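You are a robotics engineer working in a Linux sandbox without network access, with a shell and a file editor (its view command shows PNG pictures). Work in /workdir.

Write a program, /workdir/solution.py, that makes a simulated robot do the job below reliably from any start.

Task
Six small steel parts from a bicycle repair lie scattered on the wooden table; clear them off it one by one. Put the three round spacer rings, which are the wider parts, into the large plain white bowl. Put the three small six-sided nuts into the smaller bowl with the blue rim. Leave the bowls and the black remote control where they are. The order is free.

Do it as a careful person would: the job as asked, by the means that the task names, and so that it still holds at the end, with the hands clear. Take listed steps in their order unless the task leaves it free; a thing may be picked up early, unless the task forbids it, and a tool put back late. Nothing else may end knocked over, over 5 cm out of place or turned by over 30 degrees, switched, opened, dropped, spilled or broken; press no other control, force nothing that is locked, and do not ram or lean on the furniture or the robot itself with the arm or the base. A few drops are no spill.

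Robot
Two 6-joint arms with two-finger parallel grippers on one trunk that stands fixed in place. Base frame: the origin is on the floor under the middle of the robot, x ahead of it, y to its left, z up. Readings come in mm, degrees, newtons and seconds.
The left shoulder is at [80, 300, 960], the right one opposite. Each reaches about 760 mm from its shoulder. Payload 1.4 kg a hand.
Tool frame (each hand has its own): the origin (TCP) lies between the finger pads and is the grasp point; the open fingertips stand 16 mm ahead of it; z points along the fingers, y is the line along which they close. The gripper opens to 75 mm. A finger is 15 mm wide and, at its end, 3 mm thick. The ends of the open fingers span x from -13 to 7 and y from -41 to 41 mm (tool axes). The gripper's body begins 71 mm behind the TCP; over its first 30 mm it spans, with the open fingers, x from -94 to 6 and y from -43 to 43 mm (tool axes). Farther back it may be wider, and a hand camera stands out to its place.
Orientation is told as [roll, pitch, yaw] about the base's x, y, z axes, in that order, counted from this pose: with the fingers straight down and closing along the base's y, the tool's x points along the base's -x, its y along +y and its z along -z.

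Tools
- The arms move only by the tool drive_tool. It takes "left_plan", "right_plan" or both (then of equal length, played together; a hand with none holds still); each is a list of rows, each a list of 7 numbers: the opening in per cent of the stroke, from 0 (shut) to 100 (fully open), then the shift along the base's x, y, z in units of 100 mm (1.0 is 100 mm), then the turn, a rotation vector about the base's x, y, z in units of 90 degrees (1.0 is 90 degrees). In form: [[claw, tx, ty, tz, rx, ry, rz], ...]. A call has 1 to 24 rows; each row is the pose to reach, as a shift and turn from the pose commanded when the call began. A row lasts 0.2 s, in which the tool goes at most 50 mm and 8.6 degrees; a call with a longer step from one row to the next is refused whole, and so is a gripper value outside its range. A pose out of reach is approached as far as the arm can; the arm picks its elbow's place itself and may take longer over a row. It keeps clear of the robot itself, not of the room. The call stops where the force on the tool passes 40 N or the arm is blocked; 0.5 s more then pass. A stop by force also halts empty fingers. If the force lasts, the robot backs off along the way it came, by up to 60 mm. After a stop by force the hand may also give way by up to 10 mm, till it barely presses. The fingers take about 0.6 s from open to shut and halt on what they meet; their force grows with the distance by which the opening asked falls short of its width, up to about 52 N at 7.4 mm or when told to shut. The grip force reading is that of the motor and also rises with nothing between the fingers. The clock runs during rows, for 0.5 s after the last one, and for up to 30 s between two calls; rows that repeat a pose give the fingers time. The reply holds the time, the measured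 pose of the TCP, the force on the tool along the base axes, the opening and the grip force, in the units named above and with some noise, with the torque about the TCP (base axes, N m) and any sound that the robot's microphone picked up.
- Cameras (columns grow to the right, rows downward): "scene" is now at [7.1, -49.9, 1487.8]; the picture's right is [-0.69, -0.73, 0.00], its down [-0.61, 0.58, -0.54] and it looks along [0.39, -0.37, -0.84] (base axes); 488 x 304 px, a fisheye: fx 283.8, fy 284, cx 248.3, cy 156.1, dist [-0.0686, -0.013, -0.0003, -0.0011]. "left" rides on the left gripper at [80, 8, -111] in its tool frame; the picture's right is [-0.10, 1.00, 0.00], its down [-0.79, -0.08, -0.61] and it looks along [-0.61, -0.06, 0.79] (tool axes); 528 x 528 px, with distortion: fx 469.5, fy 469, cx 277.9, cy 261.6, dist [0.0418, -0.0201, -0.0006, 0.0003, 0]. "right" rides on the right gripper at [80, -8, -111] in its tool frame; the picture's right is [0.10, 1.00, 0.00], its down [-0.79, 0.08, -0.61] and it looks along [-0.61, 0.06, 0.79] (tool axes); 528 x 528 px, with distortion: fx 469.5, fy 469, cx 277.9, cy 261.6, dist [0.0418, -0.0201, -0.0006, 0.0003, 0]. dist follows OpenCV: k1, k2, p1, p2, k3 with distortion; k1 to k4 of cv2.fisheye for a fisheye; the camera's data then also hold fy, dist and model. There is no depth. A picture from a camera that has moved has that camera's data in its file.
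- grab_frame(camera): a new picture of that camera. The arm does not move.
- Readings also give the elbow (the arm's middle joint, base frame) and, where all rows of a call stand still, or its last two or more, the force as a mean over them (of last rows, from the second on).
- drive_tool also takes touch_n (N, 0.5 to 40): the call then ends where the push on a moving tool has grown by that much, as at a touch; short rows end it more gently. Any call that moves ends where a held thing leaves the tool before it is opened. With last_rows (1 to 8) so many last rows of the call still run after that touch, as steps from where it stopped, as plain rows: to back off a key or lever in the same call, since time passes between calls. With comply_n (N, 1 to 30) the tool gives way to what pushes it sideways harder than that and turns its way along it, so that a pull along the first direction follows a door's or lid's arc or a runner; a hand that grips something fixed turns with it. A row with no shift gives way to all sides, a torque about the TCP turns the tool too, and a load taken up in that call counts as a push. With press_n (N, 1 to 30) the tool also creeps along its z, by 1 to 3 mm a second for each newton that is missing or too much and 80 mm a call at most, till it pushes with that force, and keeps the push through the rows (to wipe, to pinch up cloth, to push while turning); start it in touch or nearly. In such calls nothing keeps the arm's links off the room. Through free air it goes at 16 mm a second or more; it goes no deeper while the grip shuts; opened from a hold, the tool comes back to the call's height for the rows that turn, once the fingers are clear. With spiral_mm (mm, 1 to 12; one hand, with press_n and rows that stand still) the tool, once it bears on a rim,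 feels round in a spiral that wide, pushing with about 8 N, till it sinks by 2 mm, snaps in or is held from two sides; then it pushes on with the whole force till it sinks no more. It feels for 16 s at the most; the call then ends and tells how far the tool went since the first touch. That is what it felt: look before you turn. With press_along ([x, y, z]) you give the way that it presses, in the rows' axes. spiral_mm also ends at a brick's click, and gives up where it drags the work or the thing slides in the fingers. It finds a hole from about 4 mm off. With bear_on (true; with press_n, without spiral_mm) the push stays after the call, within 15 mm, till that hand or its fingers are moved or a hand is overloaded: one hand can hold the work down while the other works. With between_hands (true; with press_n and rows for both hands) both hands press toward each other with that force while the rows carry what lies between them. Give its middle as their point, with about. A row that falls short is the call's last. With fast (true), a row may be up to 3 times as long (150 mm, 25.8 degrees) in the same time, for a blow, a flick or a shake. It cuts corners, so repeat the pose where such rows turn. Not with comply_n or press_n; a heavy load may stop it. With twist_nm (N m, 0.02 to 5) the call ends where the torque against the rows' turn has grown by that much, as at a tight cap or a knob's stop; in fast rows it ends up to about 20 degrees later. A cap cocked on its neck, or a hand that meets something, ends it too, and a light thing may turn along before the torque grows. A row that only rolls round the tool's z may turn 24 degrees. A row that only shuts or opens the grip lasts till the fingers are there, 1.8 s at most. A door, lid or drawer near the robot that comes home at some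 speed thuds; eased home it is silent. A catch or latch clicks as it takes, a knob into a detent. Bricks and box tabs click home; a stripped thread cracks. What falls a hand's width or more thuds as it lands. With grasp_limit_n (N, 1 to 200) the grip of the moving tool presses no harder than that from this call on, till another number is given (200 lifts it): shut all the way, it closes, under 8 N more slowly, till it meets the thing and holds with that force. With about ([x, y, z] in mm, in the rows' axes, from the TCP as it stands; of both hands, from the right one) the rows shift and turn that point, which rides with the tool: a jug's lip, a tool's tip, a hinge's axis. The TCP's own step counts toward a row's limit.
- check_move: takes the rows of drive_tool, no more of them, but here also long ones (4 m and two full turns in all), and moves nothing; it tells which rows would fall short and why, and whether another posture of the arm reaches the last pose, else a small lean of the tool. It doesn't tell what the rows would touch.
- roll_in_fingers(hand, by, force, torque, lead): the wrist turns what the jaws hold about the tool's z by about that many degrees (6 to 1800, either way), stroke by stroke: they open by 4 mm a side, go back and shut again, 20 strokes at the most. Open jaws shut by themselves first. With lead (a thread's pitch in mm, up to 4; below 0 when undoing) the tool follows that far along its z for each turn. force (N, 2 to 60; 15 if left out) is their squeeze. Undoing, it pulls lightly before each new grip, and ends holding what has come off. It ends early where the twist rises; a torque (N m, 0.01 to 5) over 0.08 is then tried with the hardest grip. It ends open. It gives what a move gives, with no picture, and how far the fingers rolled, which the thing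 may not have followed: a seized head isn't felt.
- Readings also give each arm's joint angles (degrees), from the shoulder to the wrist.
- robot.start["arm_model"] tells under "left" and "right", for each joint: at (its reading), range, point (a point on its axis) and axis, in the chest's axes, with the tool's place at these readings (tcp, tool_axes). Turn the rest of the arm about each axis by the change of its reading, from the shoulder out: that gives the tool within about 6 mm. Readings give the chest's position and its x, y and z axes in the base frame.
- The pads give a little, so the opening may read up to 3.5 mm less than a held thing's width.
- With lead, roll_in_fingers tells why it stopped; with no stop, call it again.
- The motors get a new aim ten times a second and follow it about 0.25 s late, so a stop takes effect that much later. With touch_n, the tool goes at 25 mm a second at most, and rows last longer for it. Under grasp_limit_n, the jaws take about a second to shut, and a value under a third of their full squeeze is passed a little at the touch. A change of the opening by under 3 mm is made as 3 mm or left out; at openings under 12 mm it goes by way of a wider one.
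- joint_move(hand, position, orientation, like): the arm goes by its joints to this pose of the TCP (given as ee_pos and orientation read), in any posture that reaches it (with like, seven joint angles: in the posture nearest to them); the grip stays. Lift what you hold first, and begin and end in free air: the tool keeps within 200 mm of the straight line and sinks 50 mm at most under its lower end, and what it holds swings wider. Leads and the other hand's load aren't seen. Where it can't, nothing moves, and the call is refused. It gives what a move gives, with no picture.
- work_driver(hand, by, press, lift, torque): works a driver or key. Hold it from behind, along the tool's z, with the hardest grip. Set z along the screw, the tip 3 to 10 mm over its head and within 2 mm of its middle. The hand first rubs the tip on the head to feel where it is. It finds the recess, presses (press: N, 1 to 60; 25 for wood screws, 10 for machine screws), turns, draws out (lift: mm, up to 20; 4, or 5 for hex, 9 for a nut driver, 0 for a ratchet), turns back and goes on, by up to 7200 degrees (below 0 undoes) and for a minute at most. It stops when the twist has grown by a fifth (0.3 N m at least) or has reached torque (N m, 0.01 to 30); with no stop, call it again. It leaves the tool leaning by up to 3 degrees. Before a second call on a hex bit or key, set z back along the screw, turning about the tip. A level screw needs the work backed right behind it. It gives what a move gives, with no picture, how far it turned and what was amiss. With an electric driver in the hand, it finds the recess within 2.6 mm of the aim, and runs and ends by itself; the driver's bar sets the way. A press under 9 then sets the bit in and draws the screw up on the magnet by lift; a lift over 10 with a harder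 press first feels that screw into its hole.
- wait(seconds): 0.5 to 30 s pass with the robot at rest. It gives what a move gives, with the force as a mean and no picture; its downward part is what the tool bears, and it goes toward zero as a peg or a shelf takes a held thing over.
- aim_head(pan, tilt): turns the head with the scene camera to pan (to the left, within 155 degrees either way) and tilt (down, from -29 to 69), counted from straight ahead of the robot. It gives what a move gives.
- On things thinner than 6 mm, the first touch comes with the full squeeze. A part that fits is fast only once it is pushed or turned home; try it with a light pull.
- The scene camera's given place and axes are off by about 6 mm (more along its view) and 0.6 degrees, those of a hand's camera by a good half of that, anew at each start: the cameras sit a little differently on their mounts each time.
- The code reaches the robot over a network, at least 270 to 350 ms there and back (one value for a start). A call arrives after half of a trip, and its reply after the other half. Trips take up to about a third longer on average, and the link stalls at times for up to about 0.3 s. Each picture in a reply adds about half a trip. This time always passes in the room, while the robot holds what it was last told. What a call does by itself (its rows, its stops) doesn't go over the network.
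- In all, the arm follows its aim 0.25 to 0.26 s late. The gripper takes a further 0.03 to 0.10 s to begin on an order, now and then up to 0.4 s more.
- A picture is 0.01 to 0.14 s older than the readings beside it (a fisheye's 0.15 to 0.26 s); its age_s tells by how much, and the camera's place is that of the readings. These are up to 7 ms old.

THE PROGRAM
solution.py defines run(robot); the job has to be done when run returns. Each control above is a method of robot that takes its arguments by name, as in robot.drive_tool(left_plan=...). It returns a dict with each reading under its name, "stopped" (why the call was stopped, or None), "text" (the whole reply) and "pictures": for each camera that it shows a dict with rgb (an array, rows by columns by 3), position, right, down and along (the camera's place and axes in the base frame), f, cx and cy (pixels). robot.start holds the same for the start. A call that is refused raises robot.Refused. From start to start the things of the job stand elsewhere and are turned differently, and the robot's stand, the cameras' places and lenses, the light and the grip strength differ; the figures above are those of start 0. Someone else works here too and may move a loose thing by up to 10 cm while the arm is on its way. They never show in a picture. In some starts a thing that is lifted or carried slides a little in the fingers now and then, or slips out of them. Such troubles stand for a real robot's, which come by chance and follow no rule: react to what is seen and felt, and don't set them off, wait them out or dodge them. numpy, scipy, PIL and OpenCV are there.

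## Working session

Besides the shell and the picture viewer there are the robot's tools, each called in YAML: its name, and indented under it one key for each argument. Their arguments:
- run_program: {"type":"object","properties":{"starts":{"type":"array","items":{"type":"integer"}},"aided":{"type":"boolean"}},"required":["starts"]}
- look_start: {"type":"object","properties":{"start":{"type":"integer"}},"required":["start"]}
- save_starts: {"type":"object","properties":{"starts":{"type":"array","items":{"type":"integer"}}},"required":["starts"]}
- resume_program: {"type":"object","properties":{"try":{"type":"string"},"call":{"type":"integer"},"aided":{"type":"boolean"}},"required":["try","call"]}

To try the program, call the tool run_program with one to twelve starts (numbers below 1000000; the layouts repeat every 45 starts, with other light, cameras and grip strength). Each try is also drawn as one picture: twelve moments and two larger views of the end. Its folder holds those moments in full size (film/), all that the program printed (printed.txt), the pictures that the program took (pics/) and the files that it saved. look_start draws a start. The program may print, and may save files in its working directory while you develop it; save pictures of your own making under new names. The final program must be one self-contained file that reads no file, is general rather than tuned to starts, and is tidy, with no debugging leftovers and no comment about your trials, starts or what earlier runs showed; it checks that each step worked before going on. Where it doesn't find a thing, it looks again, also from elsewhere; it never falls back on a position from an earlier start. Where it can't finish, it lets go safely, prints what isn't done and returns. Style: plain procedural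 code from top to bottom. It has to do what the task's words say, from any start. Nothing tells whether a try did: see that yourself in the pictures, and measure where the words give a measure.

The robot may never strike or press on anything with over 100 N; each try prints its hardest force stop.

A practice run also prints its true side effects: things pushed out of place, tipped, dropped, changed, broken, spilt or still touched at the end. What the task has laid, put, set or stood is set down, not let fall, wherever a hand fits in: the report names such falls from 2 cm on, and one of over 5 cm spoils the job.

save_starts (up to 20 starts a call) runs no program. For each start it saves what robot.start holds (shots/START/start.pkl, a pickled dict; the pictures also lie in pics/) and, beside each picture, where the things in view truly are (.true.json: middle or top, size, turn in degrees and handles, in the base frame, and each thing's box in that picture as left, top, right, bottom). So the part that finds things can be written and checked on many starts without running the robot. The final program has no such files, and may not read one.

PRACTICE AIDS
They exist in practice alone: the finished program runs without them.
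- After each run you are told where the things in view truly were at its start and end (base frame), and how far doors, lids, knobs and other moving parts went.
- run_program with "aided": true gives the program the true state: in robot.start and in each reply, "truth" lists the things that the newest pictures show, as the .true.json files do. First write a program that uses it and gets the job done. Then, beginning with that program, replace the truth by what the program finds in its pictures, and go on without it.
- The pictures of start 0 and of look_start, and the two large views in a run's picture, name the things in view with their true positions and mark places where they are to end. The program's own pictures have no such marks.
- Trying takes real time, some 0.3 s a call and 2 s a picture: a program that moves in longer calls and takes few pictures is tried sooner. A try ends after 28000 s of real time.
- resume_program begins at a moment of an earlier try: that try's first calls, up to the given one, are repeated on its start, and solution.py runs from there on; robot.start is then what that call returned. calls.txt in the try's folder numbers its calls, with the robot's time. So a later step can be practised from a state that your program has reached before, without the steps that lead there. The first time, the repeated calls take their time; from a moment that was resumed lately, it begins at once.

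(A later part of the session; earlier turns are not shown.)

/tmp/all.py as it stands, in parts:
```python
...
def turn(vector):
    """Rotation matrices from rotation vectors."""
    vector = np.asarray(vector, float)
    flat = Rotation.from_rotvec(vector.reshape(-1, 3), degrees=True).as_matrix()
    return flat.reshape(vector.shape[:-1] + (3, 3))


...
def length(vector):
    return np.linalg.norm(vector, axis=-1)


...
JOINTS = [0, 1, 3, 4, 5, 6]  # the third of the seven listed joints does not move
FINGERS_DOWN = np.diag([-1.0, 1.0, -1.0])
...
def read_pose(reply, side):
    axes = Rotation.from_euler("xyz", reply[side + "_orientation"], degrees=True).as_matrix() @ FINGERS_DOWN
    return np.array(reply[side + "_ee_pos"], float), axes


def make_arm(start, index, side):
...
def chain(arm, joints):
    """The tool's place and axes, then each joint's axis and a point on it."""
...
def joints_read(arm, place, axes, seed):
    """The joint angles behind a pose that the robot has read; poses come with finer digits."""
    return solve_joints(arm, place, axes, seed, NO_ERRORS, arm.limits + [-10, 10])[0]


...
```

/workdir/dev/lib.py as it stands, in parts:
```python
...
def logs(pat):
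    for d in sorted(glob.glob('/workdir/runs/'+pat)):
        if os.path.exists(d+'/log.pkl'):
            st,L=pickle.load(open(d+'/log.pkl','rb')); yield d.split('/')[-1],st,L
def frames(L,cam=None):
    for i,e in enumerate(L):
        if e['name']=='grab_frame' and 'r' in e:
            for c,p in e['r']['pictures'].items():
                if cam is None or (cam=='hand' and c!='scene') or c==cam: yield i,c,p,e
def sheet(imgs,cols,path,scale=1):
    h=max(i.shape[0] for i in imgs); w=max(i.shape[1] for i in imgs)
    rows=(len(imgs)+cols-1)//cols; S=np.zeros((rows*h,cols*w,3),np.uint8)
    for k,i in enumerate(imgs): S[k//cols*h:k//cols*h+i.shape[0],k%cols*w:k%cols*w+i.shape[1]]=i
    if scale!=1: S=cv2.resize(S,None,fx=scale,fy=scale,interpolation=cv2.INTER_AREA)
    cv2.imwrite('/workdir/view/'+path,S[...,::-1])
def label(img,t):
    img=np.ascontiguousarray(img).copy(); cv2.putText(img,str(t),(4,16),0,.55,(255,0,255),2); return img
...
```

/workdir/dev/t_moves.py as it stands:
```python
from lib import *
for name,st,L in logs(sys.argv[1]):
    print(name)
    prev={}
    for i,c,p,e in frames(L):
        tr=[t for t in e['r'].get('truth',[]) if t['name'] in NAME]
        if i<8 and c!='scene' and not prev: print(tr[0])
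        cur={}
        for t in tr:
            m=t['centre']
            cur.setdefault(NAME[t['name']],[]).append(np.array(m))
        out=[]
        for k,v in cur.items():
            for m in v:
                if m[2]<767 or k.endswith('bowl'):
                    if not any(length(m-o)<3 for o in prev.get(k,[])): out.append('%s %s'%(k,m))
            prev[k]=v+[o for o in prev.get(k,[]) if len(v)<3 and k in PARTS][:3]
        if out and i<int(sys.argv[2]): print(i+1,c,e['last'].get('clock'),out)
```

run_program:
  starts: [25,3,6,22]
  aided: true

```text
start 25: the program ran to its end; ended at 326 s after 188 calls; force stops 0; side effects: stem spacer was let fall 3 cm into its place; stem spacer was let fall 5 cm into its place; stem spacer was let fall 5 cm into its place; axle nut was let fall 3 cm into its place; picture: runs/012_start25/film.png
truly, at the start (base frame, mm): stem spacer middle [678.0, 195.0, 765.0], turned -106.0 degrees; cereal bowl middle [765.0, 69.0, 796.0], turned -8.0 degrees; stem spacer middle [629.0, 119.0, 765.0], turned -62.0 degrees; stem spacer middle [590.0, -22.0, 765.0], turned 13.0 degrees; axle nut middle [763.0, -321.0, 764.0], turned 146.0 degrees; axle nut middle [635.0, -244.0, 764.0], turned 63.0 degrees
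truly, at the end (base frame, mm): cereal bowl middle [765.0, 69.0, 796.0], turned -8.0 degrees; prep bowl middle [815.0, -203.0, 786.0], turned -56.0 degrees
truly, parts that move: remote power button slides from 0 (shut) to 4 (open) mm: -0 at the start, -0 to -0 on the way, -0 at the end; remote channel button slides from 0 (shut) to 4 (open) mm: -0 at the start, -0 to -0 on the way, -0 at the end
delivered ['nut', 'ring', 'nut', 'ring', 'ring'] [('nut', array([ 763.4, -335.5]))]

start 3: the program ran to its end; ended at 417 s after 243 calls; force stops 11, the hardest at 40 N; side effects: axle nut was let fall 3 cm into its place; picture: runs/012_start3/film.png
truly, at the start (base frame, mm): stem spacer middle [565.0, 102.0, 765.0], turned 127.0 degrees; cereal bowl middle [695.0, 36.0, 796.0], turned -88.0 degrees; stem spacer middle [495.0, -48.0, 765.0], turned 144.0 degrees; stem spacer middle [509.0, -105.0, 765.0], turned 95.0 degrees; axle nut middle [695.0, -360.0, 764.0], turned 15.0 degrees; prep bowl middle [809.0, -145.0, 786.0], turned -139.0 degrees; axle nut middle [632.0, -203.0, 764.0], turned 144.0 degrees; axle nut middle [504.0, -292.0, 764.0], turned 115.0 degrees
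truly, at the end (base frame, mm): cereal bowl middle [694.0, 39.0, 796.0], turned -83.0 degrees; prep bowl middle [809.0, -148.0, 786.0], turned -144.0 degrees
truly, parts that move: remote power button slides from 0 (shut) to 4 (open) mm: -0 at the start, -0 to -0 on the way, -0 at the end; remote channel button slides from 0 (shut) to 4 (open) mm: -0 at the start, -0 to -0 on the way, -0 at the end
delivered ['nut', 'nut', 'nut', 'ring', 'ring', 'ring'] []

start 6: the program ran to its end; ended at 362 s after 210 calls; force stops 0; side effects: none; picture: runs/012_start6/film.png
truly, at the start (base frame, mm): stem spacer middle [558.0, 172.0, 765.0], turned -71.0 degrees; cereal bowl middle [498.0, -36.0, 796.0], turned -77.0 degrees; stem spacer middle [343.0, 77.0, 765.0], turned 8.0 degrees; stem spacer middle [308.0, -76.0, 765.0], turned 9.0 degrees; axle nut middle [321.0, -155.0, 764.0], turned 120.0 degrees; prep bowl middle [515.0, -201.0, 786.0], turned 2.0 degrees; axle nut middle [370.0, -158.0, 764.0], turned 139.0 degrees; axle nut middle [429.0, -302.0, 764.0], turned -30.0 degrees
truly, at the end (base frame, mm): stem spacer middle [481.0, -52.0, 777.0], turned -103.0 degrees; cereal bowl middle [498.0, -36.0, 796.0], turned -77.0 degrees; stem spacer middle [488.0, -19.0, 772.0], turned 51.0 degrees; stem spacer middle [510.0, -41.0, 772.0], turned -3.0 degrees; axle nut middle [507.0, -213.0, 775.0], turned 87.0 degrees; prep bowl middle [515.0, -201.0, 786.0], turned 2.0 degrees
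truly, parts that move: remote power button slides from 0 (shut) to 4 (open) mm: -0 at the start, -0 to -0 on the way, -0 at the end; remote channel button slides from 0 (shut) to 4 (open) mm: -0 at the start, -0 to -0 on the way, -0 at the end
delivered ['nut', 'nut', 'ring', 'ring', 'ring', 'nut'] []

start 22: the program ran to its end; ended at 376 s after 215 calls; force stops 0; side effects: axle nut was let fall 3 cm into its place; picture: runs/012_start22/film.png
truly, at the start (base frame, mm): stem spacer middle [560.0, 428.0, 765.0], turned 177.0 degrees; cereal bowl middle [614.0, 231.0, 796.0], turned -9.0 degrees; stem spacer middle [467.0, 195.0, 765.0], turned 142.0 degrees; stem spacer middle [400.0, 107.0, 765.0], turned 118.0 degrees; prep bowl middle [616.0, 4.0, 786.0], turned -108.0 degrees
truly, at the end (base frame, mm): stem spacer middle [603.0, 249.0, 777.0], turned 157.0 degrees; cereal bowl middle [614.0, 231.0, 796.0], turned -9.0 degrees; stem spacer middle [601.0, 216.0, 777.0], turned -122.0 degrees; prep bowl middle [615.0, 4.0, 786.0], turned -107.0 degrees
truly, parts that move: remote channel button slides from 0 (shut) to 4 (open) mm: -0 at the start, -0 to -0 on the way, -0 at the end; remote power button slides from 0 (shut) to 4 (open) mm: -0 at the start, -0 to -0 on the way, -0 at the end
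delivered ['nut', 'nut', 'nut', 'ring', 'ring', 'ring'] []
```

```bash
cd /workdir; cat > dev/nt.sh <<'E'
#!/bin/sh
# notes without the plain looks
for d in /workdir/runs/$1; do echo "== $d"; grep -vE "look (left|right) seen \[[^]]*\]$" $d/notes.txt | cut -c1-190; done
E
chmod +x dev/nt.sh; dev/nt.sh "012_start25"; dev/nt.sh 012_start3
```

```text
== /workdir/runs/012_start25
   7 look right seen ['n0', 'n1', 'n2'] NEW n0 [ 649.2 -245.3] NEW n1 [ 790.  -320.4] NEW n2 [ 656.7 -377. ]
  17 look left seen ['r3', 'r4', 'r5'] NEW r3 [694.7 185.3] NEW r4 [593.4 -29.7] NEW r5 [639.8 109.6]
  29 look left seen ['w6'] NEW w6 [765.5  55.7]
  33 look right seen ['b7'] NEW b7 [ 817.2 -204.7]
  40 options nut 0 [ 630.1 -252.7] [116.4   inf] [53. inf]
  56 pick right nut [ 634.3 -249.4] missing [-3.5 -1.4 -2.6] present True 10.5 46.0 head -25 tilt 25
  57 width 20.2
  58 STOPPED drive_tool stopped in row 1 (right hand): the held thing left the tool; the commanded pose is now the measured one
  58 LOST nut [ 636.7 -246.6  781.8]
  59 options nut 2 [ 633.8 -376.5] [123.6   inf] [57.3  inf]
  73 pick right nut [ 633.7 -377.2] missing [-0.4  0.  -1.1] present True 9.1 46.0 head -23 tilt 25
  74 width 20.2
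  81 release 48.0 head 7 tilt 68 missing [1.5 0.3 0.1] width 20.2 pad [ 803.4 -209.7  809.9] true [ 763. -321.  764.]
  83 options nut 1 [ 762.9 -327.9] [inf inf] [54.2  inf]
  83 options ring 4 [591.3 -28.5] [531.4 133.9] [ inf 61.2]
  88 look left seen ['r4', 'n8'] NEW n8 [ 543.  -184.3]
  98 pick left ring [595.5 -30.3] missing [0.  1.  0.5] present True 11.5 58.0 head -32 tilt 35
  99 width 28.4
 105 release 57.2 head -19 tilt 68 missing [ 0.   0.8 -1.7] width 28.4 pad [769.1  58.5 820.9] true [768.  66. 825.]
 107 options nut 8 [ 544.9 -188.1] [114.3 532.8] [55.3  inf]
 124 pick right nut [ 540.4 -183.8] missing [-0.2 -0.2 -1.1] present True 3.2 46.0 head -2 tilt 10
 125 width 20.5
 131 release 51.3 head 6 tilt 70 missing [0.1 0.2 2. ] width 20.5 pad [ 807.8 -208.6  810.2] true [777.  64. 772.]
 133 options ring 5 [634.8 107.2] [  inf 134.9] [ inf 62.9]
 148 pick left ring [634.7 108. ] missing [-0.2  1.2  0.4] present True 9.0 58.0 head -19 tilt 30
 149 width 28.1
 155 release 56.4 head -19 tilt 68 missing [-1.1 -0.5  0.2] width 28.1 pad [769.5  57.2 817.9] true [769.  71. 822.]
 157 options ring 3 [685.  182.7] [  inf 137.9] [ inf 63.2]
 171 pick left ring [684.3 181.8] missing [-0.9 -0.7  0.5] present True 11.5 58.0 head -11 tilt 35
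 172 width 32.0
 178 release 56.2 head -19 tilt 68 missing [-0.1 -1.4  1.2] width 32.0 pad [768.1  57.  816.9] true [763.  72. 815.]
 180 options nut 1 [ 763.4 -335.5] [inf inf] [54.3  inf]
 180 options nut 1 [ 763.4 -335.5] [inf inf] [54.3  inf]
 183 cpu 70.1
== /workdir/runs/012_start3
   7 look right seen ['n0', 'n1', 'n2'] NEW n0 [ 512.9 -290.7] NEW n1 [ 710.3 -366.1] NEW n2 [ 649.5 -203.5]
  17 look left seen ['r3'] NEW r3 [574.1  88.2]
  27 look right seen ['w4', 'r5', 'r6', 'r7'] NEW w4 [692.8  23.7] NEW r5 [564.2  95.1] NEW r6 [488.3 -53.6] NEW r7 [ 500. -111.] GONE r3
  30 look right seen ['b8'] NEW b8 [ 811.  -150.9]
  37 options nut 0 [ 494.5 -302.7] [121.1   inf] [58.4  inf]
  51 pick right nut [ 493. -301.] missing [ 0.5 -0.1  0.8] present True 4.2 46.0 head 25 tilt 10
  52 width 20.4
  57 release 49.1 head 11 tilt 68 missing [ 2.   1.7 -0.3] width 20.4 pad [ 794.5 -154.9  810.3] true [ 509. -105.  765.]
  59 options nut 2 [ 620.7 -210.5] [113.3   inf] [53.6  inf]
  69 look right seen ['n9'] NEW n9 [ 636.2 -207.4] GONE n2
  70 options nut 9 [ 636.2 -207.4] [114.9   inf] [53.2  inf]
  85 pick right nut [ 627.4 -209.1] missing [-1.  -0.6 -0.6] present True 8.4 46.0 head -6 tilt 25
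  86 width 20.4
  92 STOPPED drive_tool stopped in row 2 (right hand): the force on the tool passed its limit at 40 N (the readings are from after the stop); the commanded pose is now the measured one
  92 release 48.0 head 11 tilt 68 missing [ 3.2  2.4 17.4] width 20.4 pad [ 793.  -154.8  792.5] true [ 509. -105.  765.]
  94 options nut 1 [ 685.7 -365.5] [117.9   inf] [52.5  inf]
 109 pick right nut [ 688.4 -367.3] missing [-1.1 -0.6  1.6] present True 12.9 46.0 head -16 tilt 35
 110 width 20.4
 116 release 47.3 head 11 tilt 68 missing [-1.2  0.7 -2.4] width 20.4 pad [ 797.6 -152.9  812.6] true [ 509. -105.  765.]
 118 options ring 6 [489.9 -51.5] [100.2  69.1] [48.4 32.6]
 133 STOPPED drive_tool stopped in row 2 (left hand): the force on the tool passed its limit at 40 N (the readings are from after the stop); the commanded pose is now the measured one
 135 pick left ring [490.4 -54.6] missing [ 3.3 -2.2  2.7] present True 2.1 58.0 head -39 tilt 15
 136 width 28.3
 137 STOPPED drive_tool stopped in row 6 (left hand): the force on the tool passed its limit at 40 N (the readings are from after the stop); the commanded pose is now the measured one
 142 release 5.3 head -34 tilt 16 missing [-0.7  1.3  0.9] width 28.3 
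 145 options ring 7 [ 502.5 -111.4] [99.5 78.4] [49.3 34.7]
 161 pick left ring [ 501.2 -112.1] missing [-1.1  1.2 -0.8] present True 9.0 58.0 head -43 tilt 30
 162 width 28.3
 170 release 25.6 head -38 tilt 54 missing [-1.9  1.  -6.1] width 28.3 pad [708.8  17.6 793.8] true [703.  23. 788.]
 172 STOPPED drive_tool stopped in row 5 (left hand): the force on the tool passed its limit at 40 N (the readings are from after the stop); the commanded pose is now the measured one
 173 STOPPED drive_tool stopped in row 2 (left hand): the force on the tool passed its limit at 40 N (the readings are from after the stop); the commanded pose is now the measured one
 173 options ring 5 [561.5  99. ] [111.5  83.1] [48.7 40.5]
 174 STOPPED drive_tool stopped in row 3 (left hand): the force on the tool passed its limit at 40 N (the readings are from after the stop); the commanded pose is now the measured one
 177 look left seen ['w4', 'r5', 'r10'] NEW r10 [512.6 -10.6]
 178 STOPPED drive_tool stopped in row 5 (left hand): the force on the tool passed its limit at 40 N (the readings are from after the stop); the commanded pose is now the measured one
 181 options ring 10 [514.6 -11. ] [102.8  83.4] [50.6 40.5]
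 182 STOPPED drive_tool stopped in row 2 (left hand): the force on the tool passed its limit at 40 N (the readings are from after the stop); the commanded pose is now the measured one
 197 pick left ring [511.5  -6.2] missing [-2.9  2.1 -3.4] present True 1.5 58.0 head -34 tilt 15
 198 width 28.3
 205 release 34.4 head -23 tilt 48 missing [-0.8  0.8 -1.5] width 28.3 pad [695.8  30.  797. ] true [692.  33. 789.]
 207 STOPPED drive_tool stopped in row 6 (left hand): the force on the tool passed its limit at 40 N (the readings are from after the stop); the commanded pose is now the measured one
 208 options ring 5 [565.4  97.5] [112.5  83.1] [49.3 40.5]
 209 STOPPED drive_tool stopped in row 2 (left hand): the force on the tool passed its limit at 40 N (the readings are from after the stop); the commanded pose is now the measured one
 224 pick left ring [562.  100.5] missing [-0.3 -0.1  0.6] present True 2.1 58.0 head -27 tilt 15
 225 width 32.4
 232 release 34.4 head -23 tilt 48 missing [-1.7  0.3  1.5] width 32.4 pad [692.4  33.5 794.1] true [696.  36. 792.]
 235 STOPPED drive_tool stopped in row 1 (left hand): the force on the tool passed its limit at 40 N (the readings are from after the stop); the commanded pose is now the measured one
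 237 cpu 83.7
```

```bash
cd /workdir; dev/nt.sh "012_start6"; dev/nt.sh 012_start22
```

```text
== /workdir/runs/012_start6
   7 look right seen ['r0', 'n1', 'n2', 'n3'] NEW r0 [316.8 -72.8] NEW n1 [ 441.1 -303.5] NEW n2 [ 330.  -153.2] NEW n3 [ 380.2 -156.2]
  17 look left seen ['r4', 'r5', 'n6', 'n7'] NEW r4 [348.5  80.7] NEW r5 [317.9 -76.7] NEW n6 [ 333.8 -155.5] NEW n7 [ 383.3 -155.8]
  27 look right seen ['w8'] NEW w8 [507.1 -37.3]
  30 look right seen ['b9'] NEW b9 [ 521.4 -200.7]
  34 look left seen ['r10'] NEW r10 [568.4 175.5]
  37 options nut 6 [ 326.7 -154.4] [33. 66.] [15.8 30.3]
  41 look right seen ['r5', 'n6', 'n7', 'w8'] GONE r0 GONE n2 GONE n3
  44 look right seen ['r5', 'n7'] GONE n6
  45 options nut 7 [ 376.9 -155.2] [35.9 66.4] [15.9 29.9]
  59 pick right nut [ 376.5 -155.1] missing [1.1 0.4 0.6] present True 4.3 46.0 head 50 tilt 10
  60 width 20.6
  65 release 15.5 head 12 tilt 16 missing [ 0.4 -0.5  0.1] width 20.6 pad [ 530.8 -200.3  777.2] true [ 524. -200.  776.]
  67 options nut 1 [ 435.7 -299.4] [48.4  inf] [23.5 35.7]
  81 pick right nut [ 432.8 -301.3] missing [-0.   0.5  0.6] present True 1.1 46.0 head -0 tilt 10
  82 width 20.6
  87 release 21.9 head 12 tilt 8 missing [1.3 0.3 2.2] width 20.6 pad [ 509.2 -192.   781.5] true [ 505. -193.  779.]
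  89 options ring 5 [312.6 -74.5] [39.6 39.7] [19.3 19.4]
 105 pick right ring [311.3 -74.3] missing [-1.1 -0.9 -1.1] present True 1.0 58.0 head 42 tilt 10
 106 width 33.0
 113 release 18.3 head 31 tilt 20 missing [2.8 1.9 4.1] width 32.5 
 115 options ring 4 [347.5  77. ] [57.3 56.3] [28.1 27.6]
 130 pick left ring [348.6  74.1] missing [-0.3 -0.9  1.2] present True 1.0 58.0 head -38 tilt 10
 131 width 31.5
 136 release 27.2 head -37 tilt 16 missing [-1.1  1.8  1.4] width 28.6 pad [489.2 -26.3 786.7] true [485. -24. 785.]
 138 options ring 10 [565.2 167.9] [85.8 61.4] [33.4 30.2]
 145 look left seen ['r11'] NEW r11 [575.9 161.1] GONE r10
 146 options ring 11 [575.9 161.1] [86.7 59.2] [33.5 28.9]
 160 pick left ring [569.7 162.9] missing [-0.4 -0.7 -0.3] present True 1.5 58.0 head -15 tilt 15
 161 width 28.6
 171 release 26.9 head -37 tilt 20 missing [-2.   1.7  1.1] width 28.6 pad [490.6 -56.5 787.1] true [483. -48. 784.]
 179 look right seen ['w8', 'b9', 'n12'] NEW n12 [ 283.1 -226.5]
 179 options nut 12 [ 283.1 -226.5] [49. 73.] [22.9 31.9]
 192 pick right nut [ 282.5 -225.9] missing [-0.8  0.3 -0.1] present True 3.8 46.0 head 38 tilt 10
 193 width 20.4
 200 release 21.8 head 12 tilt 12 missing [ 1.  -0.2  3. ] width 20.4 pad [ 506.7 -214.3  780.8] true [ 503. -210.  779.]
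 205 cpu 82.9
== /workdir/runs/012_start22
   8 look right seen ['n0'] NEW n0 [ 362.4 -153.7]
  11 look right seen ['n0', 'r1', 'n2'] NEW r1 [454.4 204.5] NEW n2 [481.7 -58.2]
  18 look left seen ['r3', 'r4', 'n5', 'n6'] NEW r3 [413.   99.6] NEW r4 [478.5 190.8] NEW n5 [383.9 162.5] NEW n6 [502.6 -82.5] GONE n2
  30 look left seen ['r3', 'r4', 'b7'] NEW b7 [614.3   0.9]
  33 look left seen ['w8'] NEW w8 [611.9 222.7]
  36 look left seen ['r9'] NEW r9 [560.9 421.4]
  43 options nut 0 [ 364.6 -139.2] [40.2 40.6] [19.  18.5]
  56 pick right nut [ 369.5 -134.7] missing [1.  0.1 1. ] present True 2.5 46.0 head 18 tilt 10
  57 width 20.4
  63 release 19.5 head 14 tilt 40 missing [-2.2 -0.3 -1.6] width 20.4 pad [628.8  12.7 782.7] true [467. 195. 765.]
  65 options nut 5 [369.9 171.5] [60.9 62.1] [27.4 29. ]
  72 look right seen ['r4', 'n5'] GONE r1
  81 pick right nut [372.  181.6] missing [1.8 3.1 0.3] present True 7.6 46.0 head 67 tilt 20
  82 width 20.3
  90 release 24.1 head 30 tilt 36 missing [-0.3 -0.3 -8.7] width 20.3 pad [616.6  18.2 795.4] true [616.   3. 798.]
  92 options nut 6 [484.8 -58.5] [61.1 58.4] [29.3 27.1]
 107 pick left nut [481.8 -59. ] missing [-0.7 -1.2  1.2] present True 4.6 46.0 head -40 tilt 20
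 108 width 20.4
 115 release 23.5 head -27 tilt 32 missing [ -4.8   1.7 -11.8] width 20.4 pad [618.6   8.6 798. ] true [619.  -6. 799.]
 117 options ring 3 [397.5 119. ] [440.2  39.7] [ inf 19.4]
 131 pick left ring [396.4 116.4] missing [-0.7 -0.4  0.5] present True 1.0 58.0 head -28 tilt 10
 132 width 32.4
 137 release 18.4 head -6 tilt 20 missing [ 1.  -0.1  2.1] width 32.4 
 139 options ring 4 [460.6 207.4] [468.9  59.5] [ inf 27.4]
 146 look left seen ['w8'] GONE r4
 147 options ring 9 [549.4 440.1] [ inf 56.2] [ inf 27.6]
 163 pick left ring [548.8 438.4] missing [-0.5 -0.1 -0.2] present True 1.0 58.0 head 16 tilt 10
 164 width 31.7
 171 release 26.1 head -6 tilt 12 missing [-6.3  0.2 -6.4] width 31.6 pad [599.5 258.  793.4] true [605. 246. 792.]
 182 look left seen ['b7', 'r10'] NEW r10 [540.5 149.7]
 182 options ring 10 [540.5 149.7] [473.4  69.5] [inf 29.]
 195 pick left ring [540.8 148.6] missing [ 0.3 -1.2  1. ] present True 11.6 58.0 head -102 tilt 10
 196 width 28.3
 201 release 27.2 head -6 tilt 16 missing [-0.1 -0.4 -1.4] width 28.3 pad [592.9 229.3 789.5] true [602. 215. 792.]
 210 cpu 76.5
```

```bash
cd /workdir/dev; export OMP_NUM_THREADS=1 OPENBLAS_NUM_THREADS=1; for s in 25 3 6 22; do python3 t_moves.py 012_start$s 1000 | cut -c1-150 | grep -v "^5 scene\|^4 scene"; done; cat > t_calls.py <<'E'
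from lib import *
a,b=int(sys.argv[2]),int(sys.argv[3])
for name,st,L in logs(sys.argv[1]):
    for i in range(a,b+1):
        e=L[i-1]; r=e.get('r',{}); k=e['k']
        if e['name']=='grab_frame': print(i,'grab'); continue
        side=sys.argv[4]
        rows=np.array(k.get(side+'_plan',np.zeros((0,7))))
        print(i,e['name'][:5],len(rows),'to',(rows[-1,1:4]*100 if len(rows) else ''),'t %.1f'%r['clock'],'pos',np.array(r[side+'_ee_pos']),'J',np.array(r[side+'_joint angles'])[[0,1,3,4,5]],'F',np.array(r[side+'_ft_force']),'w',r[side+'_width'],(r.get('stopped') or '')[:17])
E
python3 t_calls.py 012_start3 88 93 right; python3 t_calls.py 012_start3 128 143 left;  python3 t_calls.py 012_start3 165 184 left
```

```text
012_start25
7 right 8.6 ['nut [ 635. -371.  764.]']
33 right 47.9 ['nut [ 763. -321.  764.]']
63 right 98.8 ['nut [ 540. -176.  764.]']
012_start3
41 right 64.3 ['nut [ 504. -292.  764.]']
98 right 171.0 ['nut [ 695. -360.  764.]']
149 left 261.3 ['ring [515.  -2. 765.]']
177 left 312.0 ['white bowl [692.  37. 796.]']
212 left 373.5 ['white bowl [688.  38. 796.]']
237 scene 415.9 ['white bowl [694.  39. 796.]']
012_start6
37 left 55.9 ['nut [ 429. -302.  764.]']
179 right 314.7 ['nut [ 281. -225.  764.]']
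012_start22
8 right 9.5 ['nut [481. -70. 764.]', 'nut [ 364. -140.  764.]']
18 left 25.1 ['nut [373. 169. 764.]']
69 right 114.9 ['nut [373. 169. 764.]']
97 left 166.2 ['nut [481. -70. 764.]']
146 left 257.8 ['ring [544. 137. 765.]']
88 wait 0 to  t 150.6 pos [ 679.8 -173.7  914.3] J [11.3 55.6 47.3 31.1 89.3] F [ 1.5  0.4 -1.5] w 20.4 
89 grab
90 drive 9 to [109.3  26.6 -57. ] t 156.1 pos [ 793.2 -148.3  884.1] J [11.5 81.  23.2  3.5 89.3] F [-11.1  -1.9   1.7] w 20.4 
91 drive 5 to [  0.6   0.1 -41.8] t 158.0 pos [ 788.4 -148.3  821.8] J [11.6 86.8 23.2  0.6 89.4] F [-19.8  -4.5   2.7] w 20.4 
92 drive 2 to [2.2 3.  6.4] t 159.4 pos [ 787.8 -147.7  810.7] J [11.6 88.4 22.3 -0.1 89.3] F [11.   2.5 -3.5] w 20.4 stopped in row 2 
93 drive 1 to [0. 0. 0.] t 161.8 pos [ 792.1 -147.3  825.9] J [11.6 87.1 23.4 -1.8 89.3] F [-5.2 -0.7 -0.2] w 28.6 
128 wait 0 to  t 227.2 pos [492.1 -58.9 804.2] J [39.3 75.3 24.2 62.  88.6] F [-6.5  5.3 -0.2] w 58.1 
129 grab
130 drive 2 to [  0.9  -0.6 -13. ] t 229.9 pos [494.6 -60.7 786.3] J [39.3 76.8 25.1 59.3 88.6] F [ 2.7 -2.3  0. ] w 58.1 
131 drive 2 to [-0.8  2.  -2.2] t 231.2 pos [497.5 -62.  797.1] J [39.1 76.7 23.1 60.6 88.5] F [-16.3  13.1   2.4] w 58.1 
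132 drive 2 to [-2.1  1.4 -6.8] t 232.6 pos [491.  -56.3 783.9] J [39.1 77.8 23.6 61.4 88.4] F [-3.4  0.8  3.3] w 58.1 
133 drive 2 to [ 6.2 -4.6  1.1] t 234.1 pos [486.7 -53.5 775.4] J [39.1 77.4 26.2 60.4 88.5] F [ 9.5 -8.3 -2.2] w 58.1 stopped in row 2 
134 wait 0 to  t 235.8 pos [494.  -59.5 784.7] J [39.1 76.7 25.8 59.  88.4] F [ 8.3 -7.3 -0.1] w 58.1 
135 grab
136 drive 1 to [0. 0. 0.] t 238.8 pos [494.8 -59.7 795.1] J [39.1 75.3 26.3 59.3 88.5] F [-7.7  6.6  0.8] w 28.3 
137 drive 12 to [128.9 115.9 167.4] t 242.0 pos [471.2 -33.9 850.7] J [38.5 69.4 24.9 72.1 88.4] F [ 8.6 -5.5 -0.8] w 28.3 stopped in row 6 
138 drive 4 to [ 35.7  29.1 -47.1] t 245.1 pos [506.2  -4.5 802.3] J [33.9 62.5 49.8 48.7 88.6] F [11.6 -7.9 -0.6] w 28.3 
139 drive 3 to [  0.1  -0.1 -17.1] t 246.6 pos [509.6  -6.6 791.9] J [33.9 62.7 52.1 44.9 88.6] F [ 4.8 -3.7 -0.2] w 28.3 
140 drive 2 to [-2.7  1.6 -5.4] t 247.8 pos [508.4  -6.2 789.8] J [33.9 62.8 52.4 44.8 88.6] F [ 4.  -3.1 -0.1] w 28.3 
141 drive 2 to [-1.4  1.4 -3.3] t 249.1 pos [507.   -5.7 791.1] J [33.9 63.1 51.4 46.1 88.5] F [-6.3  3.7  0. ] w 28.3 
142 drive 2 to [ 0.2  0.7 -8.6] t 250.4 pos [507.7  -6.1 785.7] J [33.9 63.3 52.4 44.5 88.4] F [ 0.9 -0.7  1.4] w 28.3 
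143 drive 1 to [0. 0. 0.] t 251.6 pos [507.   -5.4 783.1] J [33.9 63.3 52.9 44.2 88.4] F [ 1.4 -0.5  1. ] w 38.4 
165 grab
166 drive 8 to [ 88.7 -42.  -44.8] t 292.6 pos [706.7  17.6 906. ] J [20.9 73.8 22.8 24.4 75.7] F [-10.8   2.9  -0.5] w 28.3 
167 drive 8 to [  3.3  -1.2 -83.2] t 295.1 pos [712.7  15.5 828.9] J [20.8 80.1 27.2 14.3 75.4] F [-12.7   5.4   2.7] w 28.3 
168 drive 2 to [ -5.2   2.6 -16.5] t 296.5 pos [708.3  18.2 808.5] J [20.7 81.5 27.7 14.3 74.9] F [-9.   2.1  1.5] w 28.3 
169 drive 2 to [ 2.9 -1.7 19.8] t 297.8 pos [704.   20.1 805.6] J [20.7 81.4 27.4 16.3 75.3] F [-2.3  0.6 -0.3] w 28.3 
170 drive 2 to [ 5.1 -2.7  8.1] t 299.1 pos [709.8  16.9 818.4] J [20.8 81.3 26.1 15.6 75.3] F [ 9.5 -3.7 -2.8] w 28.3 
171 drive 1 to [0. 0. 0.] t 300.9 pos [712.1  16.4 828.4] J [20.8 80.4 26.4 15.2 75.3] F [-10.4   3.3   1.6] w 38.4 
172 drive 5 to [-6.1  3.  71.3] t 303.0 pos [681.8  26.8 819.6] J [20.8 77.6 27.9 26.3 75.2] F [14.4 -5.  -2.8] w 38.4 stopped in row 5 
173 drive 2 to [-2.1  0.8 55.4] t 304.7 pos [669.4  33.3 838.4] J [20.7 75.2 26.5 33.3 75.2] F [-12.3   4.5  -2.4] w 38.4 stopped in row 2 
174 drive 3 to [-6.2  2.2 84.4] t 309.0 pos [652.4  39.1 883.5] J [20.8 70.  25.5 41.8 75.3] F [ 7.9 -3.  -2.3] w 74.9 stopped in row 3 
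175 joint 0 to  t 310.3 pos [549.  104.7 917.2] J [21.5 62.  24.4 75.6 88.6] F [ 0.6 -0.6 -4.8] w 74.9 
176 wait 0 to  t 312.0 pos [549.8 104.1 922.4] J [21.5 61.9 23.5 75.9 88.6] F [ 4.9 -1.5 -2.1] w 74.9 
177 grab
178 drive 5 to [ 45.9 -21.  -91.4] t 315.2 pos [555.  100.9 860.3] J [21.8 68.2 25.1 71.6 88.1] F [10.1 -4.2  0. ] w 58.1 stopped in row 5 
179 wait 0 to  t 316.9 pos [557.1 100.2 861. ] J [21.8 68.3 24.9 71.2 88.1] F [10.6 -3.2 -0.5] w 58.1 
180 grab
181 drive 1 to [ 0.  -0.   5.3] t 319.3 pos [556.7 100.8 874.7] J [21.7 66.6 25.1 71.9 88.1] F [-13.6   5.5  -3.7] w 58.1 
182 drive 2 to [-5.5  2.2 48.1] t 322.7 pos [544.5 104.8 860.2] J [21.8 67.3 26.9 73.2 88.1] F [11.7 -4.3 -1.2] w 61.2 stopped in row 2 
183 joint 0 to  t 324.1 pos [466.5  19.4 918. ] J [34.3 47.9 50.5 64.8 88.6] F [ 9.4 -6.5  2.5] w 60.0 
184 wait 0 to  t 325.7 pos [467.7  19.  915. ] J [34.2 48.1 50.7 64.3 88.6] F [10.1 -7.3  1.6] w 60.0 
```

```bash
cd /workdir/dev; export OMP_NUM_THREADS=1 OPENBLAS_NUM_THREADS=1; python3 - <<'E'
from lib import *
D=[]
for name,st,L in logs('012*'):
    ARMS={s:make_arm(st,k,s) for k,s in enumerate(('right','left'))}
    for i,c,p,e in frames(L,'hand'):
        if 'state' not in e: continue
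        a=ARMS[c]; w=L[i-1]['r']; m=L[i-2].get('r')
        if not m or c+'_ee_pos' not in m: continue
        pic=chain(a,e['state']['joints'])[0]
        D.append((int(name.split('start')[1]),c=='left',e['state']['command'][2],length(pic-w[c+'_ee_pos']),length(np.array(m[c+'_ee_pos'])-w[c+'_ee_pos']),length(w[c+'_ft_force']),length(pic-chain(a,e['state']['command'])[0])))
D=np.array(D)
for lo,hi in ((0,24),(24,27),(27,30),(30,34),(34,38),(38,45),(45,55),(55,70),(70,100),(100,180)):
    d=D[(D[:,2]>=lo)&(D[:,2]<hi)]
    if len(d): print(lo,hi,len(d),'pic-wait',np.percentile(d[:,3],[50,90,100]),'move-wait',np.percentile(d[:,4],[50,90,100]),'F',np.percentile(d[:,5],[50,100]),'lag',np.percentile(d[:,6],[50,100]))
print(D[D[:,3]>1.5])
E
python3 t_calls.py 012_start22 84 91 right;  python3 t_calls.py 012_start22 109 116 left; python3 t_calls.py 012_start25 52 60 right
```

```text
0 24 19 pic-wait [0.4 0.9 1.4] move-wait [ 3.   6.8 17.3] F [ 5.5 20.1] lag [ 4.9 25.8]
24 27 9 pic-wait [0.5 1.7 2.7] move-wait [ 3.2 14.9 21.3] F [ 6.9 14.1] lag [ 7.4 37.1]
27 30 2 pic-wait [0.3 0.4 0.4] move-wait [5.8 7.3 7.7] F [13.4 14.2] lag [ 8.9 11.7]
30 34 9 pic-wait [0.5 0.7 0.7] move-wait [0.6 6.2 9.4] F [ 8.3 14.1] lag [ 8.4 13.4]
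34 38 13 pic-wait [0.4 0.6 0.7] move-wait [1.4 3.2 7.9] F [ 7.6 13.6] lag [ 6.4 14.8]
38 45 23 pic-wait [0.6 0.8 1.3] move-wait [ 2.   7.  11.4] F [ 7.  13.8] lag [ 7.4 13.8]
45 55 42 pic-wait [0.5 0.8 1.5] move-wait [ 0.5  3.6 14.1] F [ 4.3 12.6] lag [ 4.9 16. ]
55 70 15 pic-wait [0.5 0.7 3. ] move-wait [1.1 5.3 6. ] F [ 5.9 12.6] lag [ 5.1 13.9]
70 100 19 pic-wait [0.5 0.9 1.3] move-wait [0.5 1.  5.7] F [3.3 9.7] lag [4.1 8.9]
100 180 31 pic-wait [0.6 1.2 1.2] move-wait [0.2 0.7 1.2] F [2.4 5.1] lag [5.3 7.1]
[[ 3.   1.  24.5  2.7  9.3 14.1 37.1]
 [ 3.   1.  57.1  3.   2.3 11.9  9.6]]
84 wait 0 to  t 142.3 pos [550.5 -30.  920.6] J [29.6 56.2 36.8 59.3 92.4] F [-1.8 -1.3 -1.6] w 20.3 
85 grab
86 drive 6 to [ 56.5  31.3 -66.8] t 146.9 pos [605.1  -0.2 859.2] J [29.6 74.7 17.2 53.4 92.6] F [-1.5 -0.5  0.7] w 20.3 
87 drive 7 to [  2.7   1.5 -60.5] t 149.2 pos [609.8   2.9 804.1] J [29.6 75.4 28.3 41.8 92.7] F [-2.7 -0.8  0.2] w 20.3 
88 drive 2 to [ 1.3 -1.8 -5.4] t 150.5 pos [611.9   2.7 803.4] J [29.5 75.5 28.5 41.  92.6] F [ 4.5  2.3 -0.2] w 20.3 
89 drive 2 to [-2.1 -2.3 -5.3] t 151.8 pos [608.5  -2.7 786.7] J [29.2 76.3 30.1 40.2 92.4] F [-5.9 -2.4 -0.6] w 20.3 
90 drive 2 to [ 3.3  6.3 25.7] t 153.0 pos [611.4   1.4 807.4] J [29.4 75.2 28.  42.  92.5] F [ 1.1 -0.3 -0.5] w 20.3 
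91 drive 1 to [0. 0. 0.] t 154.8 pos [611.3   1.4 807.4] J [29.4 75.1 28.2 41.9 92.4] F [ 2.5  1.4 -0.4] w 28.3 
109 drive 10 to [129.6  69.5  87.8] t 188.0 pos [603.3  -4.4 865.9] J [29.3 72.7 20.  52.  90.7] F [ 3.8 -3.3 -0.2] w 20.4 
110 wait 0 to  t 189.7 pos [602.6  -4.  862.7] J [29.3 72.7 20.4 51.8 90.7] F [ 2.1 -1.8 -0.3] w 20.4 
111 grab
112 drive 7 to [  4.5  -0.9 -61.1] t 194.1 pos [606.5  -6.9 813. ] J [29.3 74.  29.1 42.2 90.5] F [-9.3  4.7  0.6] w 20.4 
113 drive 2 to [-3.3  3.7 -9.8] t 195.4 pos [604.3  -4.5 797.5] J [29.2 77.3 25.3 44.5 90.6] F [-7.2  2.8 -0.1] w 20.4 
114 drive 2 to [ 5.5 -2.3 12.1] t 196.8 pos [605.6  -5.2 799.9] J [29.1 76.8 26.  43.8 90.3] F [-4.   0.9 -0.5] w 20.4 
115 drive 2 to [ 4.4 -1.8  9.7] t 198.1 pos [611.8  -7.1 816.2] J [29.1 75.6 25.6 43.4 90.6] F [-9.7  4.7 -0.8] w 20.4 
116 drive 1 to [0. 0. 0.] t 200.3 pos [610.1  -6.7 812.3] J [29.1 75.7 26.  43.2 90.6] F [ 3.4 -2.2 -0.2] w 28.3 
52 drive 2 to [-1.2  1.  -5.1] t 80.8 pos [ 634.6 -241.8  780.3] J [  7.4  70.7  40.   46.3 102.3] F [9.5 0.8 2.4] w 46.1 
53 drive 2 to [1.3 1.  5.5] t 82.2 pos [ 635.  -240.5  782.3] J [  7.6  70.8  39.3  46.9 102.5] F [-8.3 -1.2 -0.7] w 46.1 
54 drive 2 to [ 2.4  1.1 -3.6] t 83.4 pos [ 637.1 -239.6  781.6] J [  7.6  71.2  38.7  46.7 102.4] F [-7.4 -1.8  0.3] w 46.1 
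55 wait 0 to  t 85.1 pos [ 637.1 -239.5  781.7] J [  7.6  71.2  38.7  46.7 102.4] F [-6.7 -1.3  1. ] w 46.1 
56 grab
57 drive 1 to [0. 0. 0.] t 87.8 pos [ 638.7 -239.   781.6] J [  7.7  72.   37.2  47.4 102.4] F [-3.5 -0.3  1.6] w 20.2 
58 drive 8 to [ 50.   17.7 146.4] t 90.3 pos [ 639.4 -239.7  783.6] J [  7.6  72.   36.8  47.7 102.5] F [4.6 0.4 0.2] w 0.0 stopped in row 1 
59 drive 3 to [-2.  -0.3 77.7] t 92.0 pos [ 637.4 -241.1  860.3] J [  7.5  71.   21.4  63.2 102.4] F [ 2.7  1.  -0.8] w 0.0 
60 drive 2 to [-4.9 -0.8 48.7] t 95.8 pos [ 630.7 -240.3  897.7] J [  7.6  65.9  23.2  65.2 102.4] F [ 5.8  0.7 -0.2] w 74.9 
```

```bash
cd /workdir/dev; export OMP_NUM_THREADS=1 OPENBLAS_NUM_THREADS=1; cat > t_lag.py <<'E'
from lib import *
import matplotlib; 
E
python3 -c "import matplotlib" ; cat > t_lag.py <<'E'
from lib import *
# replay commands to get (command, joints) after every move
def series(st,L):
    ARMS={s:make_arm(st,k,s) for k,s in enumerate(('right','left'))}
    cmd={s:read_pose(st,s) for s in ARMS}; out={s:[] for s in ARMS}
    for i,e in enumerate(L):
        if 'r' not in e: continue
        r=e['r']; k=e['k']
        for s,a in ARMS.items():
            if e['name']=='joint_move' and k['hand']==s:
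                cmd[s]=(np.array(k['position']),Rotation.from_euler('xyz',k['orientation'],degrees=True).as_matrix()@FINGERS_DOWN); n=0
            elif e['name']=='drive_tool' and s+'_plan' in k:
                row=np.array(k[s+'_plan'][-1]); cmd[s]=(cmd[s][0]+100*row[1:4],turn(90*row[4:])@cmd[s][1]); n=len(k[s+'_plan'])
            elif e['name']=='wait': n=-1
            else: continue
            pose=read_pose(r,s); seed=np.array(r[s+'_joint angles'])[JOINTS]
            q=joints_read(a,*pose,seed)
            if r['stopped'] and n>=0: cmd[s]=pose
            out[s].append(Record(i=i+1,n=n,q=q,c=joints_read(a,*cmd[s],q),p=pose[0],cp=cmd[s][0],stop=bool(r['stopped']),raw=seed))
    return out
if __name__=='__main__':
  for name,st,L in logs(sys.argv[1]):
    for s,S in series(st,L).items():
        rows=[]
        for a,b in zip(S,S[1:]):
            if b.n>0 and not b.stop and b.q[2]>38 and b.p[2]>795: rows.append(np.r_[b.c-b.q,b.q-a.q,b.n])
        R=np.array(rows)
        if len(R)<5: continue
        txt=[]
        for j in range(5):
            m=np.abs(R[:,6+j])>0.25
            up=R[m&(R[:,6+j]>0),j]; dn=R[m&(R[:,6+j]<0),j]
            txt.append('J%d +%.2f(%.2f) -%.2f(%.2f)'%(j+1,np.median(up),up.std(),-np.median(dn),dn.std()) if len(up) and len(dn) else '')
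        print(name,s,len(R),' | '.join(txt))
E
python3 t_lag.py "012*"
```

```text
012_start22 left 12  | J2 +0.48(0.95) --0.35(0.71) | J3 +0.57(0.51) --0.01(0.38) | J4 +-0.17(0.30) -0.45(0.35) | J5 +0.14(0.11) -0.17(0.00)
012_start25 right 5 J1 +0.10(0.15) -0.20(0.00) | J2 +0.66(0.40) -0.56(0.26) | J3 +-0.03(0.53) -1.06(0.00) |  | J5 +0.12(0.00) -0.24(0.02)
012_start3 right 5  | J2 +0.67(0.06) -1.41(1.16) | J3 +0.50(0.26) --0.04(0.74) |  | J5 +-0.03(0.00) -0.25(0.06)
012_start3 left 7 J1 +0.27(0.00) -0.13(0.06) | J2 +-0.28(0.14) -0.11(0.67) | J3 +-0.03(0.93) -1.41(0.13) | J4 +0.93(0.48) -0.30(0.67) | 
012_start6 right 24 J1 +0.26(0.13) -0.20(0.02) | J2 +0.60(0.34) -0.84(0.53) | J3 +0.44(0.42) -0.61(0.64) | J4 +0.40(0.33) -0.23(0.30) | J5 +0.25(0.03) -0.41(0.03)
012_start6 left 8  | J2 +0.55(0.55) --1.10(0.86) | J3 +-1.07(1.10) --0.53(0.12) | J4 +-0.32(0.00) --0.22(0.95) | Traceback (most recent call last):
  File "<string>", line 1, in <module>
    import matplotlib
ModuleNotFoundError: No module named 'matplotlib'
```

```bash
cd /workdir/dev; export OMP_NUM_THREADS=1 OPENBLAS_NUM_THREADS=1; python3 - <<'E'
from lib import *
ims=[]
for name,st,L in logs('012*'):
    F=list(frames(L,'hand'))
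    for (i0,c0,p0,e0),(i,c,p,e) in zip(F,F[1:]):
        w=e['last'][c+'_width']; w0=e0['last'][c0+'_width']
        if 26<w<35 and w0>40 and c==c0:
            a=cv2.resize(p0['rgb'][140:320,150:410],None,fx=1,fy=1); b=p['rgb'][140:320,150:410]
            ims.append(np.vstack([label(a,'%s %d %s'%(name[9:],i0+1,c[0])),label(b,'w %.1f'%w)]))
sheet(ims,6,'show.png')
E
```

```text
(no output)
```

View /workdir/view/show.png

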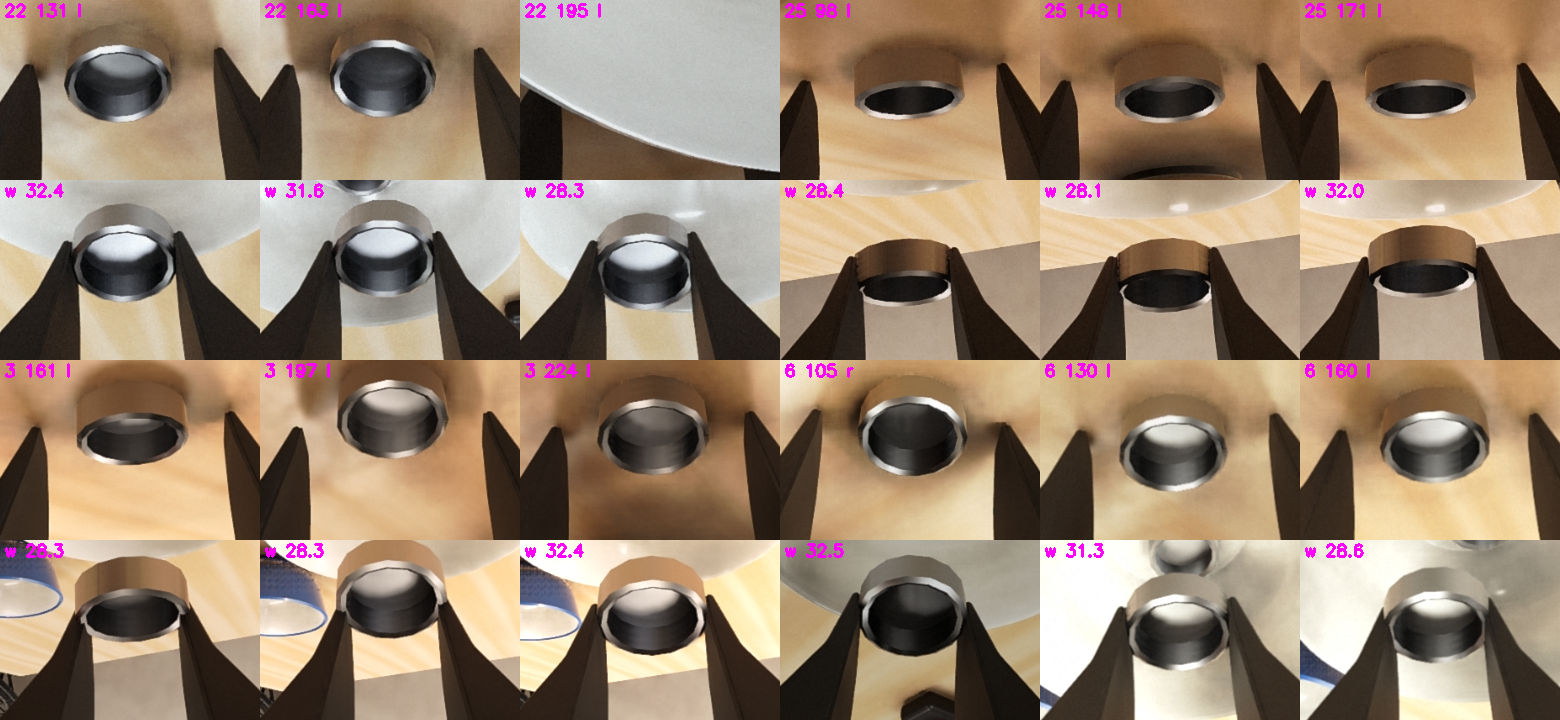

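```bash
cd /workdir/dev; export OMP_NUM_THREADS=1 OPENBLAS_NUM_THREADS=1; python3 - <<'E'
from lib import *
ims=[]
for name,st,L in logs('012*'):
    F=list(frames(L,'hand'))
    for (i0,c0,p0,e0),(i,c,p,e) in zip(F,F[1:]):
        w=e['last'][c+'_width']; w0=e0['last'][c0+'_width']
        if (15<w<24 and w0>40 and c==c0) or (name=='012_start25' and i0==55):
            a=p0['rgb'][150:290,170:370]; b=p['rgb'][150:290,170:370]
            ims.append(np.vstack([label(a,'%s %d %s'%(name[9:],i0+1,c[0])),label(b,'w %.1f'%w)]))
sheet(ims,6,'show.png',1.25)
for name,st,L in logs('012_start25'): print(L[57]['r']['text']); print(L[56]['r']['text'])
E
```

```text
clock: 90.3
left_ee_pos: [218.0, 384.6, 1021.9]
left_orientation: [0.5, 0.2, 28.1]
left_ft_force: [0.9, -1.1, -0.4]
left_ft_torque: [-0.03, 0.01, 0.0]
left_width: 74.9
left_grip_force: 0.0
left_joint angles: [-27.9, -9.8, 0.0, 104.0, 86.0, 90.5, 0.2]
left_elbow: [38.0, 288.1, 1219.8]
right_ee_pos: [639.4, -239.7, 783.6]
right_orientation: [0.0, -26.5, -21.4]
right_ft_force: [4.6, 0.4, 0.2]
right_ft_torque: [-0.03, 0.04, 0.01]
right_width: 0.0
right_grip_force: 40.8
right_joint angles: [7.6, 72.0, 0.0, 36.8, 47.7, 102.5, 26.4]
right_elbow: [329.0, -264.1, 1042.1]
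right joints allow a turn about the tool's z of: [90.0, -150.0]
chest position: [0.1, 0.2, 959.9]
chest axes: [[1.0, 0.0, 0.0], [0.0, 1.0, 0.0], [0.0, 0.0, 1.0]]
head pan, tilt: [-0.1, 54.9]
stopped in row 1 (right hand): the held thing left the tool; the commanded pose is now the measured one
clock: 87.8
left_ee_pos: [218.1, 384.7, 1021.7]
left_orientation: [0.4, 0.1, 28.1]
left_ft_force: [2.9, 0.9, 1.5]
left_mean force: [2.11, 0.57, 1.13]
left_ft_torque: [-0.01, 0.06, 0.04]
left_width: 74.9
left_grip_force: 0.0
left_joint angles: [-27.9, -9.8, 0.0, 104.0, 85.9, 90.4, 0.2]
left_elbow: [38.0, 288.1, 1219.8]
right_ee_pos: [638.7, -239.0, 781.6]
right_orientation: [0.0, -26.4, -21.3]
right_ft_force: [-3.5, -0.3, 1.6]
right_mean force: [-5.11, -1.45, 0.63]
right_ft_torque: [0.01, -0.01, -0.02]
right_width: 20.2
right_grip_force: 57.7
right_joint angles: [7.7, 72.0, 0.0, 37.2, 47.4, 102.4, 26.4]
right_elbow: [329.0, -264.1, 1042.1]
right joints allow a turn about the tool's z of: [90.0, -150.0]
chest position: [0.1, 0.2, 959.9]
chest axes: [[1.0, 0.0, 0.0], [0.0, 1.0, 0.0], [0.0, 0.0, 1.0]]
head pan, tilt: [-0.1, 54.9]
```

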